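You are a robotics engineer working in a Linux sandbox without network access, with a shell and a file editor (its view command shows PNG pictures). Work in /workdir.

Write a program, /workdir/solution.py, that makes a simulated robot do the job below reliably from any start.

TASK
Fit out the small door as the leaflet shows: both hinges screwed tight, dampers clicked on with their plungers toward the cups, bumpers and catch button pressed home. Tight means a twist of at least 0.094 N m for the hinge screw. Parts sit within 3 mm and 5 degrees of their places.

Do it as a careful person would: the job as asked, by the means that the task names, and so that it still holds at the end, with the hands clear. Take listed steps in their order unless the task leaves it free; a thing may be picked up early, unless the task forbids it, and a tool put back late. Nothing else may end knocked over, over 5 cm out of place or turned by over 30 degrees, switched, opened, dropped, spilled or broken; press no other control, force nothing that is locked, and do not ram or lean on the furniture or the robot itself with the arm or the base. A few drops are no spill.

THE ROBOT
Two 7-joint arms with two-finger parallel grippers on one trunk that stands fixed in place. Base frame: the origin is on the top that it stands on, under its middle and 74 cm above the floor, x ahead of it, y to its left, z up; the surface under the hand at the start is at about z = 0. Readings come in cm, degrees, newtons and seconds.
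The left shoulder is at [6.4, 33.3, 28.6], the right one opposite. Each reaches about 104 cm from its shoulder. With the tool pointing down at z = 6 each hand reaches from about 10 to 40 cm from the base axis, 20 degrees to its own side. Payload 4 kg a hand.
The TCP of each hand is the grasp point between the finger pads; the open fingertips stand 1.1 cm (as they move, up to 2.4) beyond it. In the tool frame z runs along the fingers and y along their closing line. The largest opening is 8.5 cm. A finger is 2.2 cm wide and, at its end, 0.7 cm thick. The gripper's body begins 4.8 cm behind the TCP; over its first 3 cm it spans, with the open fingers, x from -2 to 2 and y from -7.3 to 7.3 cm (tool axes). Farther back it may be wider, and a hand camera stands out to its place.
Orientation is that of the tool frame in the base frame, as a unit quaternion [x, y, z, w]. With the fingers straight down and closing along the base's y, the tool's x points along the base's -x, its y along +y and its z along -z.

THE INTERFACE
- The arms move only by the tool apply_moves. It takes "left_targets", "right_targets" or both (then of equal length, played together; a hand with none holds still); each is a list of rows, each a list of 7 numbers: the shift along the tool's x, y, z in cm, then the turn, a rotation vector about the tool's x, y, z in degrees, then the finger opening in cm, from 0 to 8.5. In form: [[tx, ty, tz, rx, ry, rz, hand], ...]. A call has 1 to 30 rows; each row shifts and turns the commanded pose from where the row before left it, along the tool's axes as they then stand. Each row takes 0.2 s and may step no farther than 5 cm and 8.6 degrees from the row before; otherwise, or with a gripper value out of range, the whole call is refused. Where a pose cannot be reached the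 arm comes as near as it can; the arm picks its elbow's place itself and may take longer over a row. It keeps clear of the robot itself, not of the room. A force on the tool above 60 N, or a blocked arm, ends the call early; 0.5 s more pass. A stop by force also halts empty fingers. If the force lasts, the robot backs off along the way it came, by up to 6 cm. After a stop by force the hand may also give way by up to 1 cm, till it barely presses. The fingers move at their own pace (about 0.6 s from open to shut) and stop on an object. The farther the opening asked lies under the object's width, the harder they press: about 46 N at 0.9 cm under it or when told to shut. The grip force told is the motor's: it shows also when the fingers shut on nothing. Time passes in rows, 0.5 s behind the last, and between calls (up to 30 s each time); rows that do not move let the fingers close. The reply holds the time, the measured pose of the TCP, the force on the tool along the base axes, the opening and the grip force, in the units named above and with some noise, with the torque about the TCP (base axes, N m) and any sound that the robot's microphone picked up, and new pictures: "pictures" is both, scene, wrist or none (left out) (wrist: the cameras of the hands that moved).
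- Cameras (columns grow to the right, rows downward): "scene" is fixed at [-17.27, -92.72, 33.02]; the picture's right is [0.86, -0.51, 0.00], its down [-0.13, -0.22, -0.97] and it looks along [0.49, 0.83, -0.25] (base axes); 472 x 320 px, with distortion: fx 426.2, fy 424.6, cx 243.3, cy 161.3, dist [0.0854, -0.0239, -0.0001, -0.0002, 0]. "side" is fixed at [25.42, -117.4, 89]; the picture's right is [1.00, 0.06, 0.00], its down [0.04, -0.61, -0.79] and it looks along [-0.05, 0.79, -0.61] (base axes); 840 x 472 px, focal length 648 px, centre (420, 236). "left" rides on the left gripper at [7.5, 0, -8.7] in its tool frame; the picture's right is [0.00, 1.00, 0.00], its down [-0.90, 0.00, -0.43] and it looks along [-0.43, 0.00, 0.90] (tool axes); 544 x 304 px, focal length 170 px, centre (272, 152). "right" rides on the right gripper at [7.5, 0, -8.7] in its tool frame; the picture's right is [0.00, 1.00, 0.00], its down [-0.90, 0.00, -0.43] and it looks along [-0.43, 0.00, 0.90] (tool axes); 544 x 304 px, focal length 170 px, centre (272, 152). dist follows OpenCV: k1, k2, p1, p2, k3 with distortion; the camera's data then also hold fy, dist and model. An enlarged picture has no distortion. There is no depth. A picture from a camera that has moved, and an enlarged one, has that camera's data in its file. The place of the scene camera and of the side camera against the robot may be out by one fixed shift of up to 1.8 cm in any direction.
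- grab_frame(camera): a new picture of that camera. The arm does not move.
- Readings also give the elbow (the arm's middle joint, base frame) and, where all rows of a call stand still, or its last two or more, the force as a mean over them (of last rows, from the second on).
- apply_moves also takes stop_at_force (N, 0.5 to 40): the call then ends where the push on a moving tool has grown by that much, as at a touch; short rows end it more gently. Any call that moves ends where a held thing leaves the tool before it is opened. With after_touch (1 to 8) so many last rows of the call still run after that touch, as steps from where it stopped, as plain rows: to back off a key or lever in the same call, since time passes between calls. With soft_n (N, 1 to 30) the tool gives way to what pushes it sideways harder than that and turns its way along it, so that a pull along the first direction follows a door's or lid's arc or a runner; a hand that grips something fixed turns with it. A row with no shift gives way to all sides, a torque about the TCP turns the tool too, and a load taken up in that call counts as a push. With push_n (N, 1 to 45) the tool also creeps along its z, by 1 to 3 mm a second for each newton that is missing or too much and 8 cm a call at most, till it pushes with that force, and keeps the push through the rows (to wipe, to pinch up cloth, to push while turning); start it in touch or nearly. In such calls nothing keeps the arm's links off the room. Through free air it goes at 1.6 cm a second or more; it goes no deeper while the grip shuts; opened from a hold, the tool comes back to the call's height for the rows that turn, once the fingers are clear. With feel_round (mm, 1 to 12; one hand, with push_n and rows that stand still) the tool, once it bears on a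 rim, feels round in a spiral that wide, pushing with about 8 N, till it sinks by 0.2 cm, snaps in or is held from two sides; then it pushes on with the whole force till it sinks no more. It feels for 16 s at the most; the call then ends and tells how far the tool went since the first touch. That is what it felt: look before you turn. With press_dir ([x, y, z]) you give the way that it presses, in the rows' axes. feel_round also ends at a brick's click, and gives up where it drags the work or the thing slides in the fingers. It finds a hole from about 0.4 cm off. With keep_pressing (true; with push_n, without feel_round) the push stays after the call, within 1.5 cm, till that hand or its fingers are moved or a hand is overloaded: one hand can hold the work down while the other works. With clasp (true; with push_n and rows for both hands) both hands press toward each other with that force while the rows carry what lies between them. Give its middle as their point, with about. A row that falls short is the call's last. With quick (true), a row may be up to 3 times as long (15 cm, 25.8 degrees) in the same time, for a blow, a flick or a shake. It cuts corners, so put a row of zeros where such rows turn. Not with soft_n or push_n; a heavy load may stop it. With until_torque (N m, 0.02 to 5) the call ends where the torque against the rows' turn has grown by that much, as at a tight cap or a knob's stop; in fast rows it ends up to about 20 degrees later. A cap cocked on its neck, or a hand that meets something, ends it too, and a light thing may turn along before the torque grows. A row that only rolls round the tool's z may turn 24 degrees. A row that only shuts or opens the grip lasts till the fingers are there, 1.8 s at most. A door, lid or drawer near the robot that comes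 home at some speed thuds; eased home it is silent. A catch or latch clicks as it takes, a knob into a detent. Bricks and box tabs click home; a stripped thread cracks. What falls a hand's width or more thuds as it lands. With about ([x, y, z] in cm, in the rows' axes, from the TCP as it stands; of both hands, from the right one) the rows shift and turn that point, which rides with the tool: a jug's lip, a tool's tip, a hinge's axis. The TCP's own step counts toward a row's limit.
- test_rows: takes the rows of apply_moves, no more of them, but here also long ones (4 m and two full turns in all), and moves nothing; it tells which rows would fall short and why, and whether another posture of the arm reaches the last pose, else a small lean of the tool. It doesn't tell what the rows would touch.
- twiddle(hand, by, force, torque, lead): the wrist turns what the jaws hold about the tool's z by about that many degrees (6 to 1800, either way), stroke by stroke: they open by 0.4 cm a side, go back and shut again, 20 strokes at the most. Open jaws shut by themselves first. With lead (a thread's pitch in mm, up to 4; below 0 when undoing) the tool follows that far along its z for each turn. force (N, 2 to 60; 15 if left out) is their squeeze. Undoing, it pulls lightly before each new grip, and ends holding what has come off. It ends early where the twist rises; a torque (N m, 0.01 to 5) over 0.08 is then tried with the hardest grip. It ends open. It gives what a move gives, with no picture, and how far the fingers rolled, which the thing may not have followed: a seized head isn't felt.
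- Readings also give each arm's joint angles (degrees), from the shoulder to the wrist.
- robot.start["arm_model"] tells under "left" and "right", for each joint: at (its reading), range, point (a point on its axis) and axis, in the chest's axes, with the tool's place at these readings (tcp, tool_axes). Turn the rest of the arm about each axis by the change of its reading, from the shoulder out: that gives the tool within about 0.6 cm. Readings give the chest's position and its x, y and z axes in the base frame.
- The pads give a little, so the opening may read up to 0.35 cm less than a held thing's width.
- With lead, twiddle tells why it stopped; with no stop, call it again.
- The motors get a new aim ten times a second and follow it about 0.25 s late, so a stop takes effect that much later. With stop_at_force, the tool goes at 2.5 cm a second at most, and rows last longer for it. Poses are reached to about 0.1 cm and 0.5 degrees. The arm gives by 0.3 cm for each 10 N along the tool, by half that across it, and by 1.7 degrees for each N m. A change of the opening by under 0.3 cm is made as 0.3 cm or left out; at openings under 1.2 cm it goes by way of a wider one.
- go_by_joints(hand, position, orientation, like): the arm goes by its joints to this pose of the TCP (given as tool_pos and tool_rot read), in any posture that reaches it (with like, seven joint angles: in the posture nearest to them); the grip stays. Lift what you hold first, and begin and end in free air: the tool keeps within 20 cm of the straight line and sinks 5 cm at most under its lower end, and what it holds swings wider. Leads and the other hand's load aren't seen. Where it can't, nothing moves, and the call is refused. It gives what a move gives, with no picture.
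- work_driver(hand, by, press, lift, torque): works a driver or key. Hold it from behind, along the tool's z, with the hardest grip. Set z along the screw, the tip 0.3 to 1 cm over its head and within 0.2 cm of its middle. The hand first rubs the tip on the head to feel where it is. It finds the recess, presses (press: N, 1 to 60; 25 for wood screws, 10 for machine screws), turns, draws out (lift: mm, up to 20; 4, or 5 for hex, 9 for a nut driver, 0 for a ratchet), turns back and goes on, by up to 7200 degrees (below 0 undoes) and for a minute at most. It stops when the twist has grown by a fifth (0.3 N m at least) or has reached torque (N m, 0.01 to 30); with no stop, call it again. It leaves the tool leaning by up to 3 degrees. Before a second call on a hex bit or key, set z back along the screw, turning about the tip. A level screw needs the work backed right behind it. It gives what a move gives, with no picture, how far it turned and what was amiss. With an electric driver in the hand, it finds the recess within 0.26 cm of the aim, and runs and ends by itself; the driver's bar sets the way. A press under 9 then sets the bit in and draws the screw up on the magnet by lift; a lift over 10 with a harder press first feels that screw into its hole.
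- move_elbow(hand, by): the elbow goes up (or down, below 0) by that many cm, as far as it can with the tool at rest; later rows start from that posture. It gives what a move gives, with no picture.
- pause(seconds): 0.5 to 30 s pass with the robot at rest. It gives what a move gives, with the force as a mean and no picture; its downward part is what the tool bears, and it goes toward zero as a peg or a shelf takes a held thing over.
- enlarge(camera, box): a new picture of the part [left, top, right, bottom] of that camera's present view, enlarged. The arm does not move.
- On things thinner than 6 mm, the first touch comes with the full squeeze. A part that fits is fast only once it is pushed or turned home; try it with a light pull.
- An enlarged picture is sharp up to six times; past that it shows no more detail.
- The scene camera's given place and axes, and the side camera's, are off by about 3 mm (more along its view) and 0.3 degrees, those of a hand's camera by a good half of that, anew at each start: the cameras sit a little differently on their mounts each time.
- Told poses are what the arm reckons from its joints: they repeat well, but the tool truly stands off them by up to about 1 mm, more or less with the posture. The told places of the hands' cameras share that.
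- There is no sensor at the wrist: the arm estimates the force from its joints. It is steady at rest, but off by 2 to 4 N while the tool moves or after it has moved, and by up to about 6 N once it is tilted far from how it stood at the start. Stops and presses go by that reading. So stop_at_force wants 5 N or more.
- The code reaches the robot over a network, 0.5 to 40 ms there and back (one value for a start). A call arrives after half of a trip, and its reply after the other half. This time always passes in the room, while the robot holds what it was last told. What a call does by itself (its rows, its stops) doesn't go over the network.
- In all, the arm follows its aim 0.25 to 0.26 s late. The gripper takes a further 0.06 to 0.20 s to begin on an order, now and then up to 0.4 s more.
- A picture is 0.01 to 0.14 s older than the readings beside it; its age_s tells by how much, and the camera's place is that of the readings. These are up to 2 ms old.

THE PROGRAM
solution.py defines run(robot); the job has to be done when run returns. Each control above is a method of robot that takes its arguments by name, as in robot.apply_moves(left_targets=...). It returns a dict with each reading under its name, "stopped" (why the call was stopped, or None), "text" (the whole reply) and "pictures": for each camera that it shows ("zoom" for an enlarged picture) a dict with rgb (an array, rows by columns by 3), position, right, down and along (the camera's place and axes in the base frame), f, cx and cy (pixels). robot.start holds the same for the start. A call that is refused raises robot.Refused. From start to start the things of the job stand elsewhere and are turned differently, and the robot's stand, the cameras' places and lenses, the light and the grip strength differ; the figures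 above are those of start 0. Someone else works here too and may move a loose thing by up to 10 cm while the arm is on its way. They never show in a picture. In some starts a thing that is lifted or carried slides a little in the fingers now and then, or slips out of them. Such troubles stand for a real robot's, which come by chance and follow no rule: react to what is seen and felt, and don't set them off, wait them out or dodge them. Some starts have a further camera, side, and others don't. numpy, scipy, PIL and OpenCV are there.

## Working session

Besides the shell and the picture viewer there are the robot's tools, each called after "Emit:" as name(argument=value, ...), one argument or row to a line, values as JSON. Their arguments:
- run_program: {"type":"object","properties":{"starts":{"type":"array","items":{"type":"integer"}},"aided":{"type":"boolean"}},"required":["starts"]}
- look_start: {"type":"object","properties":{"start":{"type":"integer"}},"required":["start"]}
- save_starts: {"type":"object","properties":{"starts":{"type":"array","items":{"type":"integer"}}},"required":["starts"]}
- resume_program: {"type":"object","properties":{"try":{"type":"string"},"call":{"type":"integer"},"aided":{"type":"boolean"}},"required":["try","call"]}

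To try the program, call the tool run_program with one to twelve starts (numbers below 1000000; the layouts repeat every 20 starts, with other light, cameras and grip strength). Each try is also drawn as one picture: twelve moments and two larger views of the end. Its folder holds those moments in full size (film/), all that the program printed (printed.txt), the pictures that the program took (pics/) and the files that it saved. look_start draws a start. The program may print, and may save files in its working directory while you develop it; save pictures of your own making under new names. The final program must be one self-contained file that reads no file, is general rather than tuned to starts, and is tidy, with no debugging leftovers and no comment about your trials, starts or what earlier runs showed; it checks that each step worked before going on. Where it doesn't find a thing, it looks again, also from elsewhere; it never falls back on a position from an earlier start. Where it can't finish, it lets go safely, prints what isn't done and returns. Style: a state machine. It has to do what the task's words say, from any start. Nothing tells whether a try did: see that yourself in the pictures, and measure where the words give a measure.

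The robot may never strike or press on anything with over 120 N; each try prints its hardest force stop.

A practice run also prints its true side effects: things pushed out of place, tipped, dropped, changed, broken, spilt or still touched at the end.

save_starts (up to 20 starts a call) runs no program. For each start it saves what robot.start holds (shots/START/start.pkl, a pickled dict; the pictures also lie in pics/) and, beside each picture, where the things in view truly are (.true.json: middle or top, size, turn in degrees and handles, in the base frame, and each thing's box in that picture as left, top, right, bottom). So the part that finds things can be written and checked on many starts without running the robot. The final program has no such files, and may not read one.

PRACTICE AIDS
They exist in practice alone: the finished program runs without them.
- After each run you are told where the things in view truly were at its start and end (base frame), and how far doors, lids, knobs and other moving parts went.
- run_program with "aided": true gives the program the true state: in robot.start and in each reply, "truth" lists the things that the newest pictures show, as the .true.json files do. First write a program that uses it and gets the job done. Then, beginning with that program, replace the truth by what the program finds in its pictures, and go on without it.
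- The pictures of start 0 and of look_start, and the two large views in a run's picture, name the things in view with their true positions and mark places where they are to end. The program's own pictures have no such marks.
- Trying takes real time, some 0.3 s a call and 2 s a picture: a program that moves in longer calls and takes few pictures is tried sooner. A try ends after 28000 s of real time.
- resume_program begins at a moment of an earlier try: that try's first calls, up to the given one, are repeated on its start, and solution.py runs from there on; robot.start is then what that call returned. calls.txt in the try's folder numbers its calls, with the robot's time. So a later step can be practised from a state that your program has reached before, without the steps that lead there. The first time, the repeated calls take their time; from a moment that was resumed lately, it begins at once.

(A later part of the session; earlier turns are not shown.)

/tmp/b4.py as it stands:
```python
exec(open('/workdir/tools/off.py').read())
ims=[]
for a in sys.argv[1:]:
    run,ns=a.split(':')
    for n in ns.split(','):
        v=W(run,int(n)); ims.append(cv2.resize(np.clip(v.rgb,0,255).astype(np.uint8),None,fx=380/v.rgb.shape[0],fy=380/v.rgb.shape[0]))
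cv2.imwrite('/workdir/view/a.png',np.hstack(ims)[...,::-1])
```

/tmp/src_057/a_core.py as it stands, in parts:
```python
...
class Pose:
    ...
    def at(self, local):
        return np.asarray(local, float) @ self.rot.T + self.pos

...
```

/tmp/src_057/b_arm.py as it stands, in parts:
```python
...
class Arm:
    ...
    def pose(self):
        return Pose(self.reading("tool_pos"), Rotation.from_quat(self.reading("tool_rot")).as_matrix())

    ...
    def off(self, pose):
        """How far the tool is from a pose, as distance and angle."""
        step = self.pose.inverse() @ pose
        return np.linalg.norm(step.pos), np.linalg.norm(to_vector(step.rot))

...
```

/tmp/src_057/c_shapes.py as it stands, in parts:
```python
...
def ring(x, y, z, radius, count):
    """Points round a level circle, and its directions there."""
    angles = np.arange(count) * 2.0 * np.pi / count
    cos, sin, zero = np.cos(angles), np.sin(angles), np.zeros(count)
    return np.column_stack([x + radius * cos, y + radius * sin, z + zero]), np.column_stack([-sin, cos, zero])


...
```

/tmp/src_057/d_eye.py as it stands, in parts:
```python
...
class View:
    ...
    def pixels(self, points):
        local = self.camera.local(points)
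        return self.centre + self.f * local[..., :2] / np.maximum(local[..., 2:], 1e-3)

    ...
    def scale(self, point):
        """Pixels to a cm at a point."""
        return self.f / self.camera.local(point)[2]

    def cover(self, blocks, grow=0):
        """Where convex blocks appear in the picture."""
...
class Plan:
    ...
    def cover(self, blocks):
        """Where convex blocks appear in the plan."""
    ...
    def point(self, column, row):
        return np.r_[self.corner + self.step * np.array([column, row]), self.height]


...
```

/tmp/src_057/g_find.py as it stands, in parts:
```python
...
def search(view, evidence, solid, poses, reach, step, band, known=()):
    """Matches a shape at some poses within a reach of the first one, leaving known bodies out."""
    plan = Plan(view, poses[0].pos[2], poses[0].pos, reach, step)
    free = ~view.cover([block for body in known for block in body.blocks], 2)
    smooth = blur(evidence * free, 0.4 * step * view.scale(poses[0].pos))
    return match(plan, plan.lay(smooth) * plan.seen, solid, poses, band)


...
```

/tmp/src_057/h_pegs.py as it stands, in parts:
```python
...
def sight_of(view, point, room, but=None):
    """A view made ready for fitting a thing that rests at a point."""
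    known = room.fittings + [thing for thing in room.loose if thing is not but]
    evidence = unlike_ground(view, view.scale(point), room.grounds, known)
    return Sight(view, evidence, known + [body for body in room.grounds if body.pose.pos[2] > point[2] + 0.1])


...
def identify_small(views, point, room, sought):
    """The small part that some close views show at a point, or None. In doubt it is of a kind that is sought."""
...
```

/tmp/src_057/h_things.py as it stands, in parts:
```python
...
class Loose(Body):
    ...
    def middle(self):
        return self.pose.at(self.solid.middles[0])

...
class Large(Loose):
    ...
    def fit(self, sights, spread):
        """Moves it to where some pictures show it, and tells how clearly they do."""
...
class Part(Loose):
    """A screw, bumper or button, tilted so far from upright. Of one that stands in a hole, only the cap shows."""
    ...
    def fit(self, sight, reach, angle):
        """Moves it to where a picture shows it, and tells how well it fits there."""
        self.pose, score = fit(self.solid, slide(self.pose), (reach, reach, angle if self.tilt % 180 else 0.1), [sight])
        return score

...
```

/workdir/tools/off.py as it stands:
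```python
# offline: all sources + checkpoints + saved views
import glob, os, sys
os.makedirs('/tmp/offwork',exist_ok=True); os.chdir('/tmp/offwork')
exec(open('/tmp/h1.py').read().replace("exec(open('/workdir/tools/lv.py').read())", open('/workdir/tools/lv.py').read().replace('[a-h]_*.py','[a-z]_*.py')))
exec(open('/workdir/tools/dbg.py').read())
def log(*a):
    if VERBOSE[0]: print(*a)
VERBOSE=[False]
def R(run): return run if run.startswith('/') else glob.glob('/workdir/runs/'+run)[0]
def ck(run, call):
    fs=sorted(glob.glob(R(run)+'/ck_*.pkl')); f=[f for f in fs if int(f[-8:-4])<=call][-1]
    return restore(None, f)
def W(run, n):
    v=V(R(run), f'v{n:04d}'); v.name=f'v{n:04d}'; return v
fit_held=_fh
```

```bash
cd /workdir; cat > /tmp/w2.py <<'E'
exec(open('/workdir/tools/off.py').read())
import re
def stats(run,a,b,point):
    job=ck(run,a); room=job.room
    views=[W(run,a),W(run,b)]
    room.loose[:]=[t for t in room.loose if np.linalg.norm(t.middle[:2]-point[:2])>2.0]
    part=identify_small(views,point,room,['screw'])
    if not part: return 'None'
    out=[]
    for v in views:
        s=sight_of(v,point,room); tw=Part(part.peg,part.pose,part.tilt,point[2]); e=tw.fit(s,0.25,5.0)
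        m=v.cover(tw.blocks)&v.unhidden
        far=tw.pose.at((0,0,-part.peg.tip+0.0))
        px=v.pixels(far[None])[0] if hasattr(v,'pixels') else None
        ringm=v.cover([ring(*point[:2],point[2],2.2,16)[0]])&v.unhidden&~v.cover(tw.blocks,0.25*v.scale(point))
        out.append(f"e{e:.2f} fill{s.layers[m,2].clip(0).mean():.2f} around{s.layers[ringm,2].clip(0).mean():.2f} d{np.linalg.norm(tw.pose.pos-part.pose.pos):.2f}")
    return f"{part.name}{part.tilt:.0f} "+' | '.join(out)
for run in sys.argv[1:]:
    for line in open(R(run)+'/log.txt'):
        m=re.search(r'identify_small \(\(v(\d+) v(\d+)\) \[([^\]]*)\].*-> (?!None)',line)
        if m:
            p=np.array(m[3].split(),float)
            try: print(run[4:],m[1],p.round(0),stats(run,int(m[1]),int(m[2]),p),flush=True)
            except Exception as e: print(run,m[1],'ERR',repr(e)[:80])
E
(python3 /tmp/w2.py 057_start3002 > /tmp/w2a.txt 2>&1 &); python3 /tmp/w2.py 057_start3004 044_start1019 > /tmp/w2b.txt 2>&1; sleep 5; cat /tmp/w2a.txt /tmp/w2b.txt | sed 's/start//; s/fill/f/g; s/around/a/g; s/  */ /g'; sed -n 140,231p src/h_things.py
```

```text
3002 0111 [ 29. -28. 2.] bumper0 e0.97 f0.92 a0.00 d0.00 | e1.17 f0.96 a0.00 d0.14
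3002 0119 [ 29. -33. 2.] catch button0 e1.06 f0.98 a0.03 d0.00 | e0.77 f0.53 a0.02 d0.05
3002 0128 [ 33. -29. 0.] bumper90 e1.03 f0.87 a0.00 d0.00 | e1.19 f0.90 a0.00 d0.16
3002 0136 [ 19. -30. 0.] screw80 e0.78 f0.70 a0.00 d0.00 | e0.74 f0.62 a0.00 d0.14
3002 0144 [ 24. -38. 0.] screw80 e0.58 f0.64 a0.00 d0.00 | e0.84 f0.74 a0.00 d0.18
3002 0152 [ 23. -43. 0.] screw80 e0.74 f0.74 a0.00 d0.00 | e0.81 f0.60 a0.00 d0.07
3002 0160 [ 18. -27. 0.] screw80 e0.83 f0.70 a0.00 d0.00 | e0.83 f0.70 a0.00 d0.12
3002 0322 [ 19. -26. 0.] screw80 e0.76 f0.68 a0.00 d0.00 | e0.77 f0.73 a0.00 d0.11
3002 0366 [32. -1. 2.] screw80 e0.58 f0.95 a0.00 d0.00 | e0.77 f0.99 a0.00 d0.10
3002 0420 [33. -2. 2.] screw80 e0.58 f0.96 a0.00 d0.00 | e0.79 f0.99 a0.00 d0.03
3002 0560 [33. -1. 2.] screw80 e0.55 f0.94 a0.00 d0.00 | e0.63 f0.96 a0.00 d0.02
3002 1062 [ 4. -68. 0.] screw180 e0.63 f0.85 a0.00 d0.00 | e0.38 f0.40 a0.00 d0.02
3002 1137 [ 37. -72. 0.] bumper67 e0.23 f0.91 a0.19 d0.05 | e0.06 f1.00 a0.40 d0.27
3002 1153 [ 36. -73. 0.] screw80 e0.27 f0.89 a0.27 d0.01 | e0.07 f1.00 a0.84 d0.30
3002 1161 [ 33. -29. 0.] bumper90 e1.19 f0.93 a0.01 d0.00 | e1.01 f0.77 a0.01 d0.08
3002 1169 [ 29. -28. 2.] bumper0 e1.06 f0.99 a0.00 d0.00 | e1.14 f0.95 a0.01 d0.05
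3002 1658 [32. -0. 2.] screw80 e0.57 f0.96 a0.00 d0.00 | e0.77 f0.99 a0.00 d0.07
3002 1668 [ 29. -28. 2.] bumper0 e1.08 f0.99 a0.00 d0.00 | e0.88 f0.74 a0.00 d0.05
3002 1676 [ 33. -29. 0.] bumper90 e1.20 f0.94 a0.00 d0.00 | e1.03 f0.78 a0.01 d0.04
3002 1684 [ 37. -74. 0.] bumper67 e0.16 f0.88 a0.15 d0.26 | e0.07 f1.00 a1.00 d0.32
3002 1701 [20. 6. 2.] screw80 e0.45 f0.79 a0.02 d0.00 | e0.56 f0.77 a0.02 d0.13
3002 1824 [32. -0. 2.] screw80 e0.54 f0.94 a0.01 d0.00 | e0.65 f0.93 a0.00 d0.08
3002 1850 [32. -0. 2.] screw80 e0.62 f0.95 a0.00 d0.00 | e0.83 f0.98 a0.00 d0.07
3002 2070 [ 37. -76. 0.] bumper67 e0.19 f0.91 a0.20 d0.00 | e0.06 f1.00 a1.00 d0.32
3002 2101 [ 35. -68. 0.] screw180 e0.65 f0.84 a0.00 d0.00 | e0.37 f0.36 a0.00 d0.13
3002 2123 [ 34. -68. 0.] screw180 e0.66 f0.82 a0.00 d0.03 | e0.39 f0.43 a0.00 d0.05
3002 2150 [ 34. -68. 0.] screw180 e0.66 f0.84 a0.00 d0.00 | e0.35 f0.36 a0.00 d0.05
3002 2617 [55. 57. 0.] screw80 e0.64 f0.70 a0.00 d0.08 | e0.93 f0.73 a0.00 d0.14
3002 2670 [48. 42. 0.] screw80 e0.81 f0.76 a0.00 d0.00 | e0.84 f0.71 a0.00 d0.09
3002 2708 [31. -1. 2.] screw80 e0.60 f0.88 a0.01 d0.00 | e0.70 f0.92 a0.00 d0.07
3002 3817 [ 32. -39. 0.] bumper90 e1.33 f0.97 a0.00 d0.00 | e1.16 f0.84 a0.00 d0.05
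3002 3960 [34. -6. 2.] catch button52 e0.86 f1.00 a0.00 d0.00 | e0.85 f1.00 a0.04 d0.07
3004 0135 [ 28. -21. 0.] bumper90 e1.18 f0.92 a0.01 d0.00 | e0.92 f0.59 a0.00 d0.17
3004 0146 [ 30. -30. 0.] catch button180 e0.82 f0.68 a0.04 d0.00 | e0.92 f0.95 a0.04 d0.18
3004 0166 [ 14. -15. 0.] bumper90 e1.32 f0.96 a0.00 d0.00 | e1.08 f0.89 a0.00 d0.07
3004 0174 [ 19. -33. 0.] screw80 e1.12 f0.78 a0.00 d0.00 | e0.76 f0.62 a0.00 d0.13
3004 0182 [ 14. -34. 0.] screw80 e0.71 f0.71 a0.00 d0.00 | e0.86 f0.76 a0.00 d0.20
3004 0190 [ 20. -36. 0.] screw80 e0.77 f0.74 a0.00 d0.00 | e0.81 f0.68 a0.00 d0.13
3004 0206 [ 12. -19. 0.] screw80 e0.82 f0.73 a0.00 d0.00 | e0.69 f0.65 a0.00 d0.18
3004 0454 [34. 3. 2.] screw80 e0.70 f0.98 a0.00 d0.00 | e0.76 f0.97 a0.00 d0.07
3004 0482 [34. 3. 2.] screw80 e0.64 f0.97 a0.00 d0.00 | e0.74 f1.00 a0.00 d0.12
3004 0705 [16. 12. 2.] screw80 e0.43 f0.73 a0.06 d0.00 | e0.42 f0.49 a0.04 d0.16
3004 0737 [30. -3. 2.] screw80 e0.55 f0.77 a0.00 d0.00 | e0.59 f0.75 a0.00 d0.13
3004 1158 [ 46. -11. 0.] screw80 e0.66 f0.44 a0.00 d0.01 | e0.78 f0.62 a0.00 d0.08
3004 1645 [ 30. -63. 0.] screw180 e0.64 f0.84 a0.00 d0.00 | e0.35 f0.37 a0.00 d0.10
3004 1765 [33. 4. 2.] screw80 e0.52 f0.98 a0.00 d0.00 | e0.76 f0.99 a0.00 d0.10
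3004 1786 [17. 12. 2.] screw80 e0.35 f0.44 a0.04 d0.08 | e0.30 f0.32 a0.03 d0.13
3004 1800 [16. 12. 2.] screw80 e0.36 f0.51 a0.04 d0.01 | e0.28 f0.49 a0.01 d0.30
3004 1846 [15. 12. 2.] screw80 e0.33 f0.45 a0.04 d0.00 | e0.30 f0.51 a0.04 d0.18
3004 2894 [ 46. -12. 0.] screw80 e0.60 f0.10 a0.00 d0.00 | e0.66 f0.56 a0.00 d0.07
3004 2914 [ 46. -12. 0.] screw80 e0.60 f0.11 a0.00 d0.00 | e0.65 f0.55 a0.00 d0.09
3004 2971 [ 46. -16. 0.] screw80 e0.60 f0.47 a0.00 d0.08 | e0.52 f0.00 a0.00 d0.16
3004 3010 [33. 2. 2.] screw80 e0.57 f0.98 a0.00 d0.00 | e0.64 f0.98 a0.00 d0.10
3004 3041 [34. 2. 2.] screw80 e0.59 f0.97 a0.00 d0.01 | e0.80 f0.98 a0.00 d0.08
3004 3494 [33. 3. 2.] bumper90 e0.93 f0.80 a0.00 d0.00 | e0.84 f0.81 a0.01 d0.09
3004 3656 [ 28. -21. 0.] bumper90 e1.21 f0.92 a0.01 d0.00 | e0.92 f0.59 a0.00 d0.14
3004 3676 [ 27. -21. 0.] bumper90 e1.28 f0.91 a0.00 d0.00 | e1.26 f0.94 a0.01 d0.05
3004 3705 [ 28. -21. 0.] bumper67 e1.14 f0.89 a0.00 d0.00 | e1.05 f0.84 a0.01 d0.06
1019 0223 [ 29. -32. 2.] bumper0 e1.07 f0.98 a0.02 d0.00 | e1.06 f0.96 a0.02 d0.08
1019 0234 [ 35. -41. 0.] catch button180 e1.04 f0.95 a0.03 d0.00 | e1.01 f0.88 a0.11 d0.07
1019 0245 [ 35. -41. 0.] catch button180 e1.26 f0.90 a0.00 d0.00 | e0.80 f0.97 a0.08 d0.07
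1019 0254 [ 30. -47. 0.] bumper90 e1.11 f0.95 a0.00 d0.00 | e1.11 f0.93 a0.01 d0.11
1019 0262 [ 19. -40. 0.] screw80 e0.74 f0.53 a0.02 d0.00 | e0.77 f0.64 a0.00 d0.10
1019 0273 [ 23. -50. 0.] screw80 e0.90 f0.68 a0.00 d0.00 | e0.94 f0.73 a0.00 d0.05
1019 0281 [ 17. -46. 0.] screw80 e0.66 f0.69 a0.00 d0.00 | e0.85 f0.70 a0.00 d0.12
1019 0289 [ 16. -35. 0.] screw80 e0.83 f0.72 a0.00 d0.01 | e0.91 f0.79 a0.00 d0.14
1019 0453 [ 30. -11. 2.] screw80 e0.60 f0.87 a0.00 d0.00 | e0.81 f0.98 a0.00 d0.09
1019 0582 [ 29. -11. 2.] screw80 e0.81 f0.98 a0.00 d0.00 | e0.78 f0.97 a0.00 d0.12
1019 0608 [ 28. -11. 2.] screw80 e0.71 f0.96 a0.00 d0.00 | e0.71 f0.90 a0.00 d0.07
1019 0816 [ 29. -11. 2.] screw80 e0.62 f0.92 a0.00 d0.00 | e0.80 f1.00 a0.00 d0.10
1019 0847 [ 28. -11. 2.] screw80 e0.60 f0.91 a0.00 d0.00 | e0.81 f1.00 a0.00 d0.13
1019 1005 [ 20. -40. 0.] screw80 e0.71 f0.67 a0.00 d0.01 | e0.80 f0.63 a0.00 d0.25
1019 1058 [ 35. -41. 0.] catch button180 e1.16 f0.89 a0.00 d0.00 | e0.85 f0.95 a0.06 d0.04
1019 1074 [ 16. -23. 0.] screw180 e0.86 f0.98 a0.00 d0.00 | e0.99 f0.84 a0.00 d0.10
1019 1496 [ 30. -10. 2.] screw80 e0.68 f0.96 a0.00 d0.00 | e0.78 f0.99 a0.00 d0.08
    standoff, lift = 4.0, 9.5

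    def __init__(self, pose):
        super().__init__("screwdriver", DRIVER_ZONE, pose, 0.0)
        self.whole = DRIVER_IN_HAND

    def grasps(self):
        for yaw in (90.0, -90.0):
            yield Grasp(aim(yaw), (0.0, 0.0, -2.3), 0.0, fingertip(4.2), 4.2, 2.0)

    def refit(self, view, room):
        self.pose, score = fit_driver(view, self.pose)
        return score


class Part(Loose):
    """A screw, bumper or button, tilted so far from upright. Of one that stands in a hole, only the cap shows."""

    standoff, lift = 0.0, 2.0
    play = 0.5, 0.08, 0.01, 7.0, 10.0, 0.1

    def __init__(self, peg, pose, tilt, ground):
        in_hole = not tilt and pose.pos[2] - ground < peg.tip - 0.2
        super().__init__(peg.name, peg.cap if in_hole else peg.solid, pose, ground)
        self.peg, self.whole, self.tilt = peg, peg.solid, tilt

    def fit(self, sight, reach, angle):
        """Moves it to where a picture shows it, and tells how well it fits there."""
        self.pose, score = fit(self.solid, slide(self.pose), (reach, reach, angle if self.tilt % 180 else 0.1), [sight])
        return score

    def refit(self, view, room):
        sight = sight_of(view, np.r_[self.pose.pos[:2], self.ground], room, self)
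        share = sight.share(self.solid, self.pose)
        return HIDDEN + (self.fit(sight, 0.45, 12.0) - HIDDEN) / share if share > 0.2 else self.likeness

    def grasps(self):
        """The grasps across its head or its stem."""
        peg, inward, lies = self.peg, self.pose.rot.T, self.tilt % 180
        along = heading(self.pose.rot[:, 2]) if lies else self.pose.yaw
        for yaw, pitch, x in product(range(0, 360, 180 if lies else 20), PITCHES + (-60,), OFFSETS):
            rot = inward @ aim(along + yaw, pitch)
            head = Grasp(rot, (0.0, 0.0, 0.0), x, 0.36 if lies and peg is BUTTON else 0.25, 2.0 * peg.radius, 0.9)
            upright = rot[2, 2] < -0.7 and head.tips[:, 2].min() + peg.tip > 0.7
            stem_hidden = 0.07 * max(0.0, -pitch)
            yield head.serving(FIT, 2.0 * (1.0 + rot[2, 2]) + stem_hidden) if upright else head.serving(MOVE)
            stem = Grasp(rot, (0.0, 0.0, 0.28 - peg.tip), x, 0.28, STEM, 1.0)
            if self.tilt == 180.0 and stem.tips[:, 2].max() < -peg.head / 2 - 0.22:
                yield stem.serving(PASS, 0.06 * max(0.0, 30.0 - abs(pitch)))
        if 75.0 < self.tilt < 100.0:
            point = np.array([0.0, 0.0, 0.3 - peg.tip])
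            depth = min(0.4, self.pose.at(point)[2] - self.ground - 0.03)
            for yaw, side in ((0.0, -1.0), (180.0, 1.0)):
                x = side * (PAD - (0.42 if peg is SCREW else 0.3))
                yield Grasp(inward @ aim(along + yaw), point, x, depth, STEM, 1.0).serving(PASS, -0.5 * side)

    def awkward_grasps(self):
        """Grasps from any side, on whatever comes between the pads, for a part in a tight corner."""
        if self.tilt == 180.0:
            for yaw, pitch, x, bite in product(range(0, 360, 10), range(-30, 31, 5), (-0.85, 0.0, 0.85), (0.28, 0.19)):
                if 2.0 * bite + self.peg.radius * np.tan(np.radians(abs(pitch))) < self.peg.tip - self.peg.head / 2:
                    stem = Grasp(self.pose.rot.T @ aim(yaw, pitch), (0.0, 0.0, bite - self.peg.tip), x, bite, STEM, 1.0)
                    yield stem.serving(MOVE, 3.0 - 5.0 * bite)
        points = self.pose.at(self.solid.points)
        middle = self.pose.pos if self.tilt % 180 == 0 else points.mean(0)
        for yaw, pitch, roll in product(range(0, 360, 15), PITCHES + (-5, 5, -15, 15), (0, -8, 8)):
            rot = aim(yaw, pitch) @ rot_x(roll)
            local = (points - middle) @ rot
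            reach = np.ptp(local[:, 1]) / 2 + 0.4 + PAD_THICKNESS
            for x in OFFSETS + (-1.15, 1.15):
                lowest = middle[2] - x * rot[2, 0] - PAD * abs(rot[2, 0]) - reach * abs(rot[2, 1])
                depth = (self.ground + 0.06 - lowest) / rot[2, 2]
                inside = np.minimum(PAD - np.abs(local[:, 0] + x), depth - local[:, 2])
                held, near = local[inside > 0.17], local[inside > -0.1]
                if len(held) > 8 and np.ptp(held[:, 1]) > max(0.45, np.ptp(near[:, 1]) - 0.2):
                    ends = [held[side * held[:, 1] > (side * held[:, 1]).max() - 0.05].mean(0) for side in (-1, 1)]
                    skew = np.linalg.norm(swing(ends[1] - ends[0], (0.0, 1.0, 0.0)))
                    point, width = middle + rot[:, 1] * (ends[0][1] + ends[1][1]) / 2, np.ptp(held[:, 1])
                    grasp = Grasp(self.pose.rot.T @ rot, self.pose.local(point), x, depth, width, 0.7 + -width % 0.25)
                    yield grasp.serving(MOVE, 2.0 + 0.1 * (abs(roll) + skew) + 12.0 * max(0.0, 0.45 - len(held) / len(points)))

    def to_put_down(self, grasp):
        """Where the fingers allow, a bumper that rests on its tip is laid level, so that its stem can be taken."""
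        flat = rot_y(self.tilt - 90.0)
        if self.peg is BUMPER and 0.0 < self.tilt < 90.0 and (grasp.tips @ (self.pose.rot @ flat)[2]).min() > -BUMPER.radius:
            return Part(BUMPER, self.pose @ Pose(np.zeros(3), flat), 90.0, self.ground)
        return copy(self)

    def offered(self, yaw, pitch):
        """A grasp from above that leaves the stem to the other hand."""
        depth = self.peg.tip - 0.9 - 0.005 * abs(pitch)
        return Grasp(aim(yaw, pitch), (0.0, 0.0, 0.0), 0.75 * np.sign(pitch), depth, 2.0 * self.peg.radius, 0.8)
```

```bash
cd /workdir; A=$(ls runs | grep "^049_"); B=$(ls runs | grep "^057_" | grep -v "3002\|3004"); C=$(ls runs | grep "^044_" | grep -v 1019); (timeout 560 python3 /tmp/w2.py $A > /tmp/w2a.txt 2>&1 &); timeout 560 python3 /tmp/w2.py $B $C > /tmp/w2b.txt 2>&1; cat /tmp/w2a.txt /tmp/w2b.txt | wc -l;  cat /tmp/w2a.txt /tmp/w2b.txt | sed 's/start//; s/fill/f/g; s/around/a/g; s/  */ /g' | grep " e0\.[0-4]\|ERR\|None"
```

```text
500
2009 0914 [35. 1. 2.] screw80 e0.44 f0.96 a0.00 d0.00 | e0.67 f0.99 a0.00 d0.21
2009 1625 [34. 0. 2.] screw80 e0.42 f0.75 a0.05 d0.00 | e0.47 f0.94 a0.04 d0.04
2009 1638 [35. 1. 2.] bumper67 e0.46 f0.80 a0.00 d0.00 | e0.41 f0.89 a0.01 d0.11
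2010 0578 [37. -0. 2.] screw80 e0.48 f0.86 a0.00 d0.20 | e0.76 f1.00 a0.00 d0.20
2012 0669 [21. 6. 2.] screw80 e0.31 f0.39 a0.00 d0.04 | e0.31 f0.39 a0.00 d0.14
2012 0720 [31. -1. 2.] screw80 e0.48 f0.93 a0.01 d0.00 | e0.44 f0.98 a0.00 d0.42
2012 1216 [20. 6. 2.] bumper67 e0.28 f0.43 a0.07 d0.01 | e0.21 f0.28 a0.03 d0.35
2012 1224 [21. 6. 2.] bumper90 e0.34 f0.47 a0.05 d0.01 | e0.22 f0.42 a0.05 d0.26
2012 1237 [22. 6. 2.] screw80 e0.44 f0.60 a0.05 d0.00 | e0.27 f0.46 a0.02 d0.23
2012 1273 [22. 6. 2.] screw80 e0.41 f0.51 a0.06 d0.02 | e0.44 f0.63 a0.03 d0.21
2012 1318 [21. 6. 2.] screw80 e0.42 f0.61 a0.05 d0.00 | e0.39 f0.60 a0.07 d0.34
2012 1366 [31. 1. 2.] screw80 e0.45 f0.96 a0.00 d0.08 | e0.75 f0.99 a0.00 d0.26
2012 1533 [31. -0. 2.] screw80 e0.42 f0.89 a0.00 d0.06 | e0.40 f0.84 a0.00 d0.24
2012 2330 [31. -0. 2.] screw80 e0.46 f0.94 a0.01 d0.00 | e0.54 f0.97 a0.00 d0.39
2019 0137 [ 35. -41. 0.] catch button180 e0.22 f0.76 a0.06 d0.00 | e0.29 f0.94 a0.04 d0.32
2019 2268 [ 35. -41. 0.] catch button180 e0.22 f0.70 a0.08 d0.00 | e0.85 f0.95 a0.05 d0.37
2019 2276 [ 35. -40. 0.] catch button180 e0.24 f0.44 a0.06 d0.06 | e0.46 f0.94 a0.04 d0.42
2019 2284 [ 36. -41. 0.] catch button90 e0.31 f0.58 a0.06 d0.00 | e0.39 f0.84 a0.16 d0.37
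3000 0838 [30. -1. 2.] screw80 e0.45 f0.90 a0.00 d0.09 | e0.77 f1.00 a0.00 d0.12
3012 0729 [31. -1. 2.] screw80 e0.47 f0.93 a0.00 d0.07 | e0.75 f0.97 a0.00 d0.15
```

```bash
cd /workdir; python3 /tmp/b4.py 057_start3004:705,1786 049_start2012:669,1273; tools/lq 057_start3004 690 740 | cut -c1-200;  tools/lq 057_start3004 1770 1860 | cut -c1-200
```

```text
none17.4,1.9 none14.5,1.9 709 = identify_small ([16.3 11.92 1.9 ] . (screw)) -> screw80@[16.71 12.04 2.38]y177.2t80.0
709 STATE PICK screw 2
713 > pick (left screw80@[ 18.15 -33.12 0.48]y-10.7t80.0 Pw0.5c0.9) lean [ 0. -0. 0.] yaw 169 spare [0.05]
718 = refit (screw80@[ 18.15 -33.12 0.48]y-10.7t80.0 v0718 .) -> 0.91
f0.03 728 grip left 0.4 [ 0. -0.4 0.1]
729 STATE PASS_OVER screw 2
733 stopped apply_moves stopped in row 21 (left hand): the held thing left the tool; the commanded pose is now the measured one
733 HELD left [ 19.79 -33.78 4.45] -> [32.77 6.66 10.95] at [29.74 -3.02 22.43] [15.32 29.85] stopped in row 21 (left hand): the held thing left the tool; the comm
733 TROUBLE the screw slipped out of the fingers
733 STATE SEEK screw 2
none17.01,1.9 1790 = identify_small ([16.52 11.86 1.9 ] . (screw)) -> screw80@[15.03 12.38 2.38]y-20.9t80.0
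1790 STATE CLEAR_AWAY screw 3
1790 > pick (left screw80@[15.03 12.38 2.38]y-20.9t80.0 Mw1.8c3.7) lean [ 4. 7. -0.] yaw -120 spare [0.19]
1796 = refit (screw80@[15.03 12.38 2.38]y-20.9t80.0 v1796 .) -> 0.33
1796 TROUBLE the screw is not where it was
1796 STATE SEEK screw 3
1804 = identify_small ([15.6 12.33 1.9 ] . (screw)) -> screw80@[14.85 12.07 2.38]y-0.3t80.0
1804 STATE CLEAR_AWAY screw 3
1804 STATE NUDGE screw 3
1804 > nudge (screw80@[14.85 12.07 2.38]y-0.3t80.0 left [13.33 11.27 4.73]y169.1t150.0 [ 5.8 -1.55 0. ])
1805 grip left 0.0 [-2.7 -1.6 -0.4]
fNone 1821 STATE SEEK screw 3
none10.52,1.9 none16.86,1.9 1850 = identify_small ([14.61 11.77 1.9 ] . (screw)) -> screw80@[14.41 11.9 2.38]y-172.2t80.0
1850 STATE PICK screw 3
1850 > pick (left screw80@[32.59 3. 2.38]y110.2t80.0 Pw0.5c-0.1) lean [-0. -0. 0.] yaw 110 spare [2.]
1855 = refit (screw80@[32.59 3. 2.38]y110.2t80.0 v1855 .) -> 0.65
```

View /workdir/view/a.png

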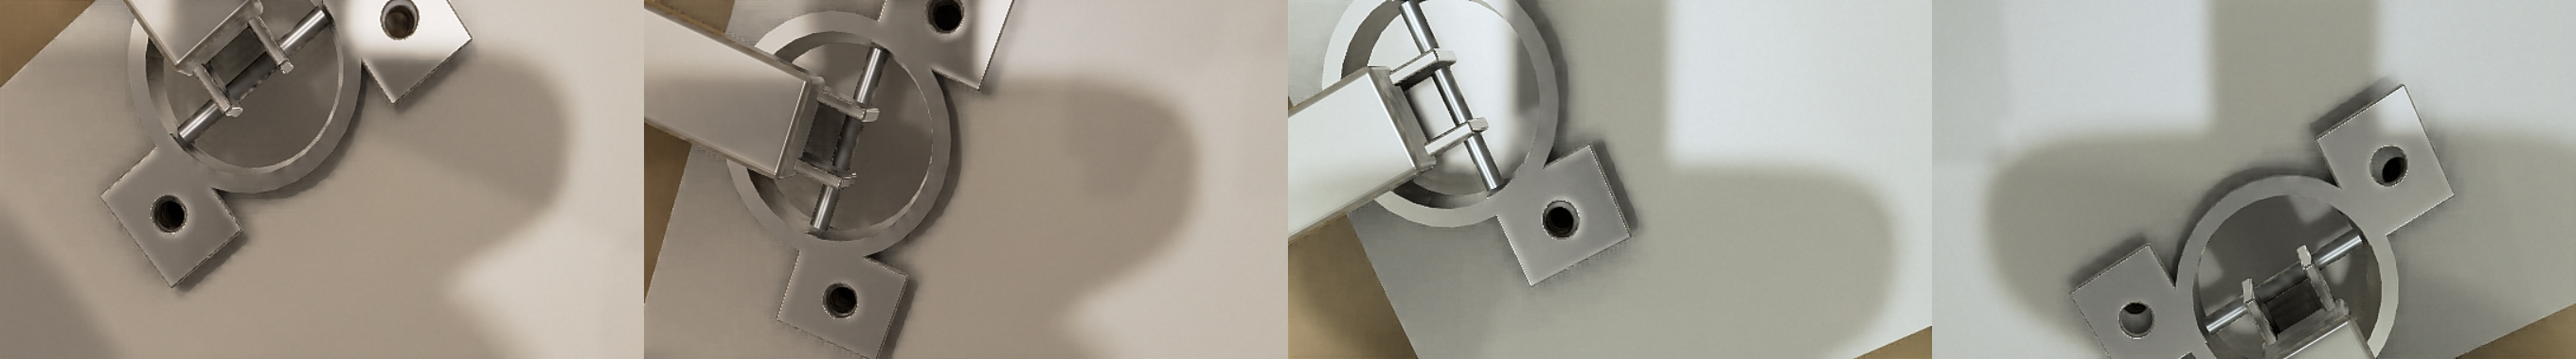

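```bash
cd /workdir; tools/lq 057_start3002 2900 3130 | cut -c1-420 | grep -v "find_bit\|fit_seated\|fit_standing"; echo; tools/lq 057_start3002 3355 3640 | cut -c1-200 | grep -v "STATE PICK\|STATE SEEK"
```

```text
fNone 2913 stopped work_driver the twist has grown
2916 STATE RETURN_DRIVER damper 1
f0.86 f0.89 f0.34 f0.87 f0.88 f0.91 f0.89 f1.45 f0.95 f1.43 f1.44 f1.45 f1.45 f1.46 f0.93 f1.44 f0.89 f1.47 f1.45 3082 TROUBLE the screwdriver does not go in
3082 STATE RETURN_DRIVER damper 1
f1.46 f1.45 f0.96 f1.47 f1.47 f1.46 f1.47 

fNone 3359 grip right 4.4 [-1.2 -0.2 1.7]
3360 STATE PASS_OVER damper 2
3363 stopped apply_moves stopped in row 16 (right hand): the held thing left the tool; the commanded pose is now the measured one
3363 HELD right [25.06 -1.2 6.74] -> [ 33.27 -10.39 19.47] at [30.62 -7.43 20.46] [ 4.09 32.96] stopped in row 16 (right hand): the held thing left the tool; the 
3363 TROUBLE the damper slipped out of the fingers
none-7.43,1.9 none33.08,-15.89 3404 = identify_large ([ 9.3 -10.75 0. ] .) -> damper@[ 10.38 -10.06 1.01]y151.8t89.9
3404 > pick (left damper@[ 10.38 -10.06 1.01]y151.8t89.9 Mw2.0c2.7) lean [ 5. 9. -0.] yaw 152 spare [0.3]
3413 = refit (damper@[ 10.38 -10.06 1.01]y151.8t89.9 v3413 .) -> 0.66
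fNone 3422 grip left 2.0 [ 1. -1.7 -1.2]
3423 STATE SET_DOWN damper 2
3447 = identify_large ([31.71 -1.45 1.9 ] .) -> damper@[32.06 -0.96 2.96]y-28.8t90.3
3447 > pick (right damper@[32.06 -0.96 2.96]y-28.8t90.3 Pw4.4c0.0) lean [-0. 0. 0.] yaw -119 spare [2.]
3454 = refit (damper@[32.06 -0.96 2.96]y-28.8t90.3 v3454 .) -> 0.70
f0.54 3460 TROUBLE the fingers can't get down to the damper
3460 > pick (left damper@[32.21 -1.05 2.9 ]y-28.7t90.8 Pw4.4c0.0) lean [-1. 0. 0.] yaw 61 spare [2.]
3467 = refit (damper@[32.21 -1.05 2.9 ]y-28.7t90.8 v3467 .) -> 0.45
f0.46 3473 TROUBLE the fingers can't get down to the damper
3473 > pick (left damper@[32.51 -1.22 2.91]y-28.1t91.1 Pw4.4c0.0) lean [-1. 1. 0.] yaw -118 spare [2.]
3478 = refit (damper@[32.51 -1.22 2.91]y-28.1t91.1 v3478 .) -> 0.80
f0.50 3484 TROUBLE the fingers can't get down to the damper
3484 > pick (left damper@[33.11 -1.58 2.88]y-27.8t91.0 Pw4.4c0.0) lean [ 26. -14. 0.] yaw -118 spare [2.]
3489 = refit (damper@[33.11 -1.58 2.88]y-27.8t91.0 v3489 .) -> 0.84
f0.24 3498 grip left 3.4 [-2.8 -0.8 7.4]
3499 TROUBLE the damper did not come between the fingers
3508 = identify_large ([33.15 -2.29 1.9 ] .) -> damper@[33.82 -3.62 2.93]y102.9t89.7
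3508 > pick (right damper@[33.82 -3.62 2.93]y102.9t89.7 Pw4.4c0.0) lean [ 0. -0. 0.] yaw -167 spare [2.]
3515 = refit (damper@[33.82 -3.62 2.93]y102.9t89.7 v3515 .) -> 0.77
fNone 3523 grip right 4.4 [-1.7 -1. 0.7]
3524 STATE PASS_OVER damper 2
3524 TROUBLE the hands find no place to meet
3524 STATE RETREAT damper 2
3527 STATE PASS_OVER damper 2
3527 TROUBLE the hands find no place to meet
3527 STATE RETREAT damper 2
3527 STATE SET_DOWN damper 2
3553 = identify_large ([31.58 -0.5 1.9 ] .) -> damper@[31.91 -0.91 2.95]y43.1t89.4
3553 > pick (right damper@[31.91 -0.91 2.95]y43.1t89.4 Pw4.4c0.0) lean [-22. -21. 0.] yaw 133 spare [2.]
3561 = refit (damper@[31.91 -0.91 2.95]y43.1t89.4 v3561 .) -> 0.90
fNone 3569 grip right 4.4 [-0.6 -1.2 3.5]
3570 STATE PASS_OVER damper 2
3580 = fit_offered (damper@[32.02 -0.97 3.05]y43.4t89.2 [33.01 3.98 11.05]y163.5t65.2 .) -> ([32.91 3.94 10.8 ]y164.1t66.5 0.40)
fNone 3589 grip left 2.2 [-0.4 1.6 5.9]
3594 STATE FIT damper 2
3596 stopped apply_moves stopped in row 10 (left hand): the held thing left the tool; the commanded pose is now the measured one
3596 HELD left [33.53 5.09 11.37] -> [14.04 -8.46 9.58] at [27.77 1.13 10.87] [ 16.8 135.36] stopped in row 10 (left hand): the held thing left the tool; the comm
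3596 TROUBLE the damper slipped out of the fingers
none1.13,1.9 3624 = identify_large ([ 29.87 -10.16 1.9 ] .) -> damper@[ 29.91 -10. 1.9 ]y-86.0t179.7
3624 > pick (right damper@[ 29.91 -10. 1.9 ]y-86.0t179.7 Pw4.4c0.0) lean [-0. -0. 0.] yaw 4 spare [2.]
3632 = refit (damper@[ 29.91 -10. 1.9 ]y-86.0t179.7 v3632 .) -> 0.73
fNone 
```

```bash
cd /workdir; grep -h "pick (right screwdriver\|refit (screwdriver" runs/057_start3002/log.txt | cut -c1-150; tools/lq 057_start3002 3082 3260 | cut -c1-300 | head -8; grep -n "def fit_driver" -A14 src/*.py | cut -d- -f3-; for r in runs/0[45]*; do n=$(grep -c "pick (right screwdriver" $r/log.txt); [ "$n" -gt 1 ] && echo $r $(grep -h "pick (right screwdriver" $r/log.txt | sed 's/.*driver@//; s/t0.0.*//'); done 2>/dev/null
```

```text
[1940 2307s]  > pick (right screwdriver@[ 42.  -26.2  22.6]y-175.1t0.0 Fw4.2c0.0) lean [ 0. -0.  0.] yaw -85 spare [2.]
[1948 2324s]  = refit (screwdriver@[ 42.  -26.2  22.6]y-175.1t0.0 v1948 .) -> 0.99
[2794 3362s]  > pick (right screwdriver@[ 42.58 -26.07  22.6 ]y-175.8t0.0 Fw4.2c0.0) lean [ 0. -0.  0.] yaw -86 spare [2.]
[2802 3377s]  = refit (screwdriver@[ 42.58 -26.07  22.6 ]y-175.8t0.0 v2802 .) -> 0.74
3082 TROUBLE the screwdriver does not go in
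3082 STATE RETURN_DRIVER damper 1
f1.46 f1.45 f0.96 f1.47 f1.47 f1.46 f1.47 f1.45 f0.94 f1.47 f1.47 f1.46 f1.46 f1.49 f0.94 f1.47 fNone f0.57 3212 STATE PICK damper 1
3212 > pick (left damper@[31.57 35.31 4.62]y1.6t0.4 Fw2.2c0.0) lean [-0. 0. 0.] yaw -178 spare [2.]
3218 = refit (damper@[31.57 35.31 4.62]y1.6t0.4 v3218 .) -> 0.65
fNone 3227 grip left 2.2 [ 1.7 1.1 -2.6]
3228 STATE FIT damper 1
3235 = fit_seated_hinge (v3235 [21.07 8.92 2.15]y174.7 ) -> ([20.9 8.86 2.15]y174.1 0.35)
src/g_find.py:76:def fit_driver(view, guess):
    """The electric screwdriver's pose from the white cross on its top, and how well its handle fits there."""
    scale = view.scale(guess.pos)
    evidence = green(view, scale)
    _, labels, stats, centres = cv2.connectedComponentsWithStats(np.uint8(evidence < 0.0))
    crosses = [view.on_plane(centre, DRIVER_TOP) for (*_, width, tall, area), centre in zip(stats, centres)
               if 0.25 < area / scale ** 2 < 0.8 and 0.6 < width / scale < 1.5 and 0.6 < tall / scale < 1.5]
    fits = [(cross, *fit(DRIVER, slide(Pose(cross, guess.rot)), (0.15, 0.15, 10.0), [Sight(view, evidence)])) for cross in crosses]
    return max([(guess, 0.0)] + [(Pose(cross, pose.rot), score) for cross, pose, score in fits], key=lambda entry: entry[1])


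def find_bit(view, guess):
    """The tip of the screwdriver in the hand, in the tool frame, or None. The bit shows beyond the green handle's end."""
    view = view.of_load()
    plan = Plan(view, guess[2], guess - (1.0, 0.0, 0.0), (3.5, 4.5), 0.02)
runs/043_start1013 [ 36.8 -22.4 22.6]y171.0 [ 36.98 -21.96 22.6 ]y170.7
runs/057_start3002 [ 42. -26.2 22.6]y-175.1 [ 42.58 -26.07 22.6 ]y-175.8
runs/057_start3007 [ 41.4 -23.2 22.6]y169.3 [ 42.02 -22.89 22.6 ]y169.0
```

```bash
cd /workdir; cat > /tmp/w3.py <<'E'
exec(open('/workdir/tools/off.py').read())
run='057_start3002'; ims=[]
for n,call in ((3454,3460),(3467,3473),(3478,3484),(3515,3508)):
    job=ck(run,call); v=W(run,n)
    d=[t for t in job.room.loose if t.name=='damper'][0]
    im=np.clip(v.rgb,0,255).astype(np.uint8).copy()
    m=np.uint8(v.cover(d.blocks)); cs,_=cv2.findContours(m,cv2.RETR_LIST,cv2.CHAIN_APPROX_NONE); cv2.drawContours(im,cs,-1,(255,0,0),1)
    ims.append(cv2.resize(im,None,fx=300/im.shape[0],fy=300/im.shape[0])); print(d.pose.pos, d.pose.rot.round(2).tolist())
cv2.imwrite('/workdir/view/a.png',np.hstack(ims)[...,::-1])
E
python3 /tmp/w3.py; grep -n "^DAMPER =" -A4 src/c_shapes.py; grep -n "def fingers" -B8 -A16 src/c_shapes.py; W=250 tools/lg 057_start3002 3455 3460
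```

```text
[32.21 -1.05  2.9 ] [[0.88, -0.01, 0.48], [-0.48, -0.01, 0.88], [0.0, -1.0, -0.01]]
[32.51 -1.22  2.91] [[0.88, -0.01, 0.47], [-0.47, -0.02, 0.88], [0.0, -1.0, -0.02]]
[33.11 -1.58  2.88] [[0.88, -0.01, 0.47], [-0.47, -0.01, 0.88], [-0.0, -1.0, -0.02]]
[33.82 -3.62  2.93] [[-0.22, -0.01, 0.97], [0.97, -0.0, 0.22], [0.0, 1.0, 0.01]]
153:DAMPER = Solid([(span(1.56), span(1.06), (-1.15, -0.03)), ((1.56, 2.74), span(0.66), (-0.97, -0.23)),
154-                (span(1.38), (0.86, 1.06), (-1.98, -1.15)), (span(1.38), (-1.06, -0.86), (-1.98, -1.15))],
155-               step=0.2, seams=(span(1.4), span(1.1), (-1.2, -1.1)))
156-
157-
94-
95-
96-PAD = 1.1                 # half the width of a finger's pad
97-PAD_THICKNESS = 0.75
98-SHUT_TIPS = corners(span(PAD), span(PAD_THICKNESS), (fingertip(0.0) - 0.7, fingertip(0.0)))
99-
100-
101-@lru_cache(maxsize=None)
102:def fingers(gap):
103-    """The pads, the links behind them and the palm, in the tool frame."""
104-    tip, half = fingertip(gap), gap / 2.0
105-    boxes = []
106-    for x, inner, outer, low, high in ((PAD, 0.0, PAD_THICKNESS, 0.0, 3.8), (0.8, 0.7, 1.5, 0.55, 4.0),
107-                                       (2.0, 0.0, 3.2, 3.7, 5.4), (2.0, 0.0, 4.7 - 0.4 * half, 5.4, tip + 7.0)):
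108-        boxes += [(span(x), (s * (half + inner), s * (half + outer)), (tip - high, tip - low)) for s in (-1, 1)]
109-    return Solid(boxes + [(span(2.0), span(max(6.4, half + 3.0)), (-8.5, -5.8))], step=5.0)
110-
111-
112-# The door: the origin is the middle of its top face, the cups lie toward -y.
113-DOOR_TOP = 1.9
114-HINGE_SEATS = np.array([[-8.5, -8.1, 0.0], [8.5, -8.1, 0.0]])       # between each hinge's screw holes
115-CUPS = np.array([[-8.5, -9.05, 0.0], [8.5, -9.05, 0.0]])
116-SCREW_HOLES = np.array([[-10.9, -8.1, 0.0], [-6.1, -8.1, 0.0], [6.1, -8.1, 0.0], [10.9, -8.1, 0.0]])
117-BUMPER_HOLES = np.array([[-12.5, 9.3, 0.0], [12.5, 9.3, 0.0]])
118-BUTTON_HOLE = np.array([0.0, 9.3, 0.0])
[3460 4070s] feel right [32.46 -1.84 4.66] -> 0.54 | (-6,1,13;9) (-2,1,26;12) (-2,-3,3;6)
[3460 4070s] TROUBLE the fingers can't get down to the damper
[3460 4070s] STATE PICK damper 2
[3460 4070s] > pick (left damper@[32.21 -1.05 2.9 ]y-28.7t90.8 Pw4.4c0.0) lean [-1. 0. 0.] yaw 61 spare [2.]
```

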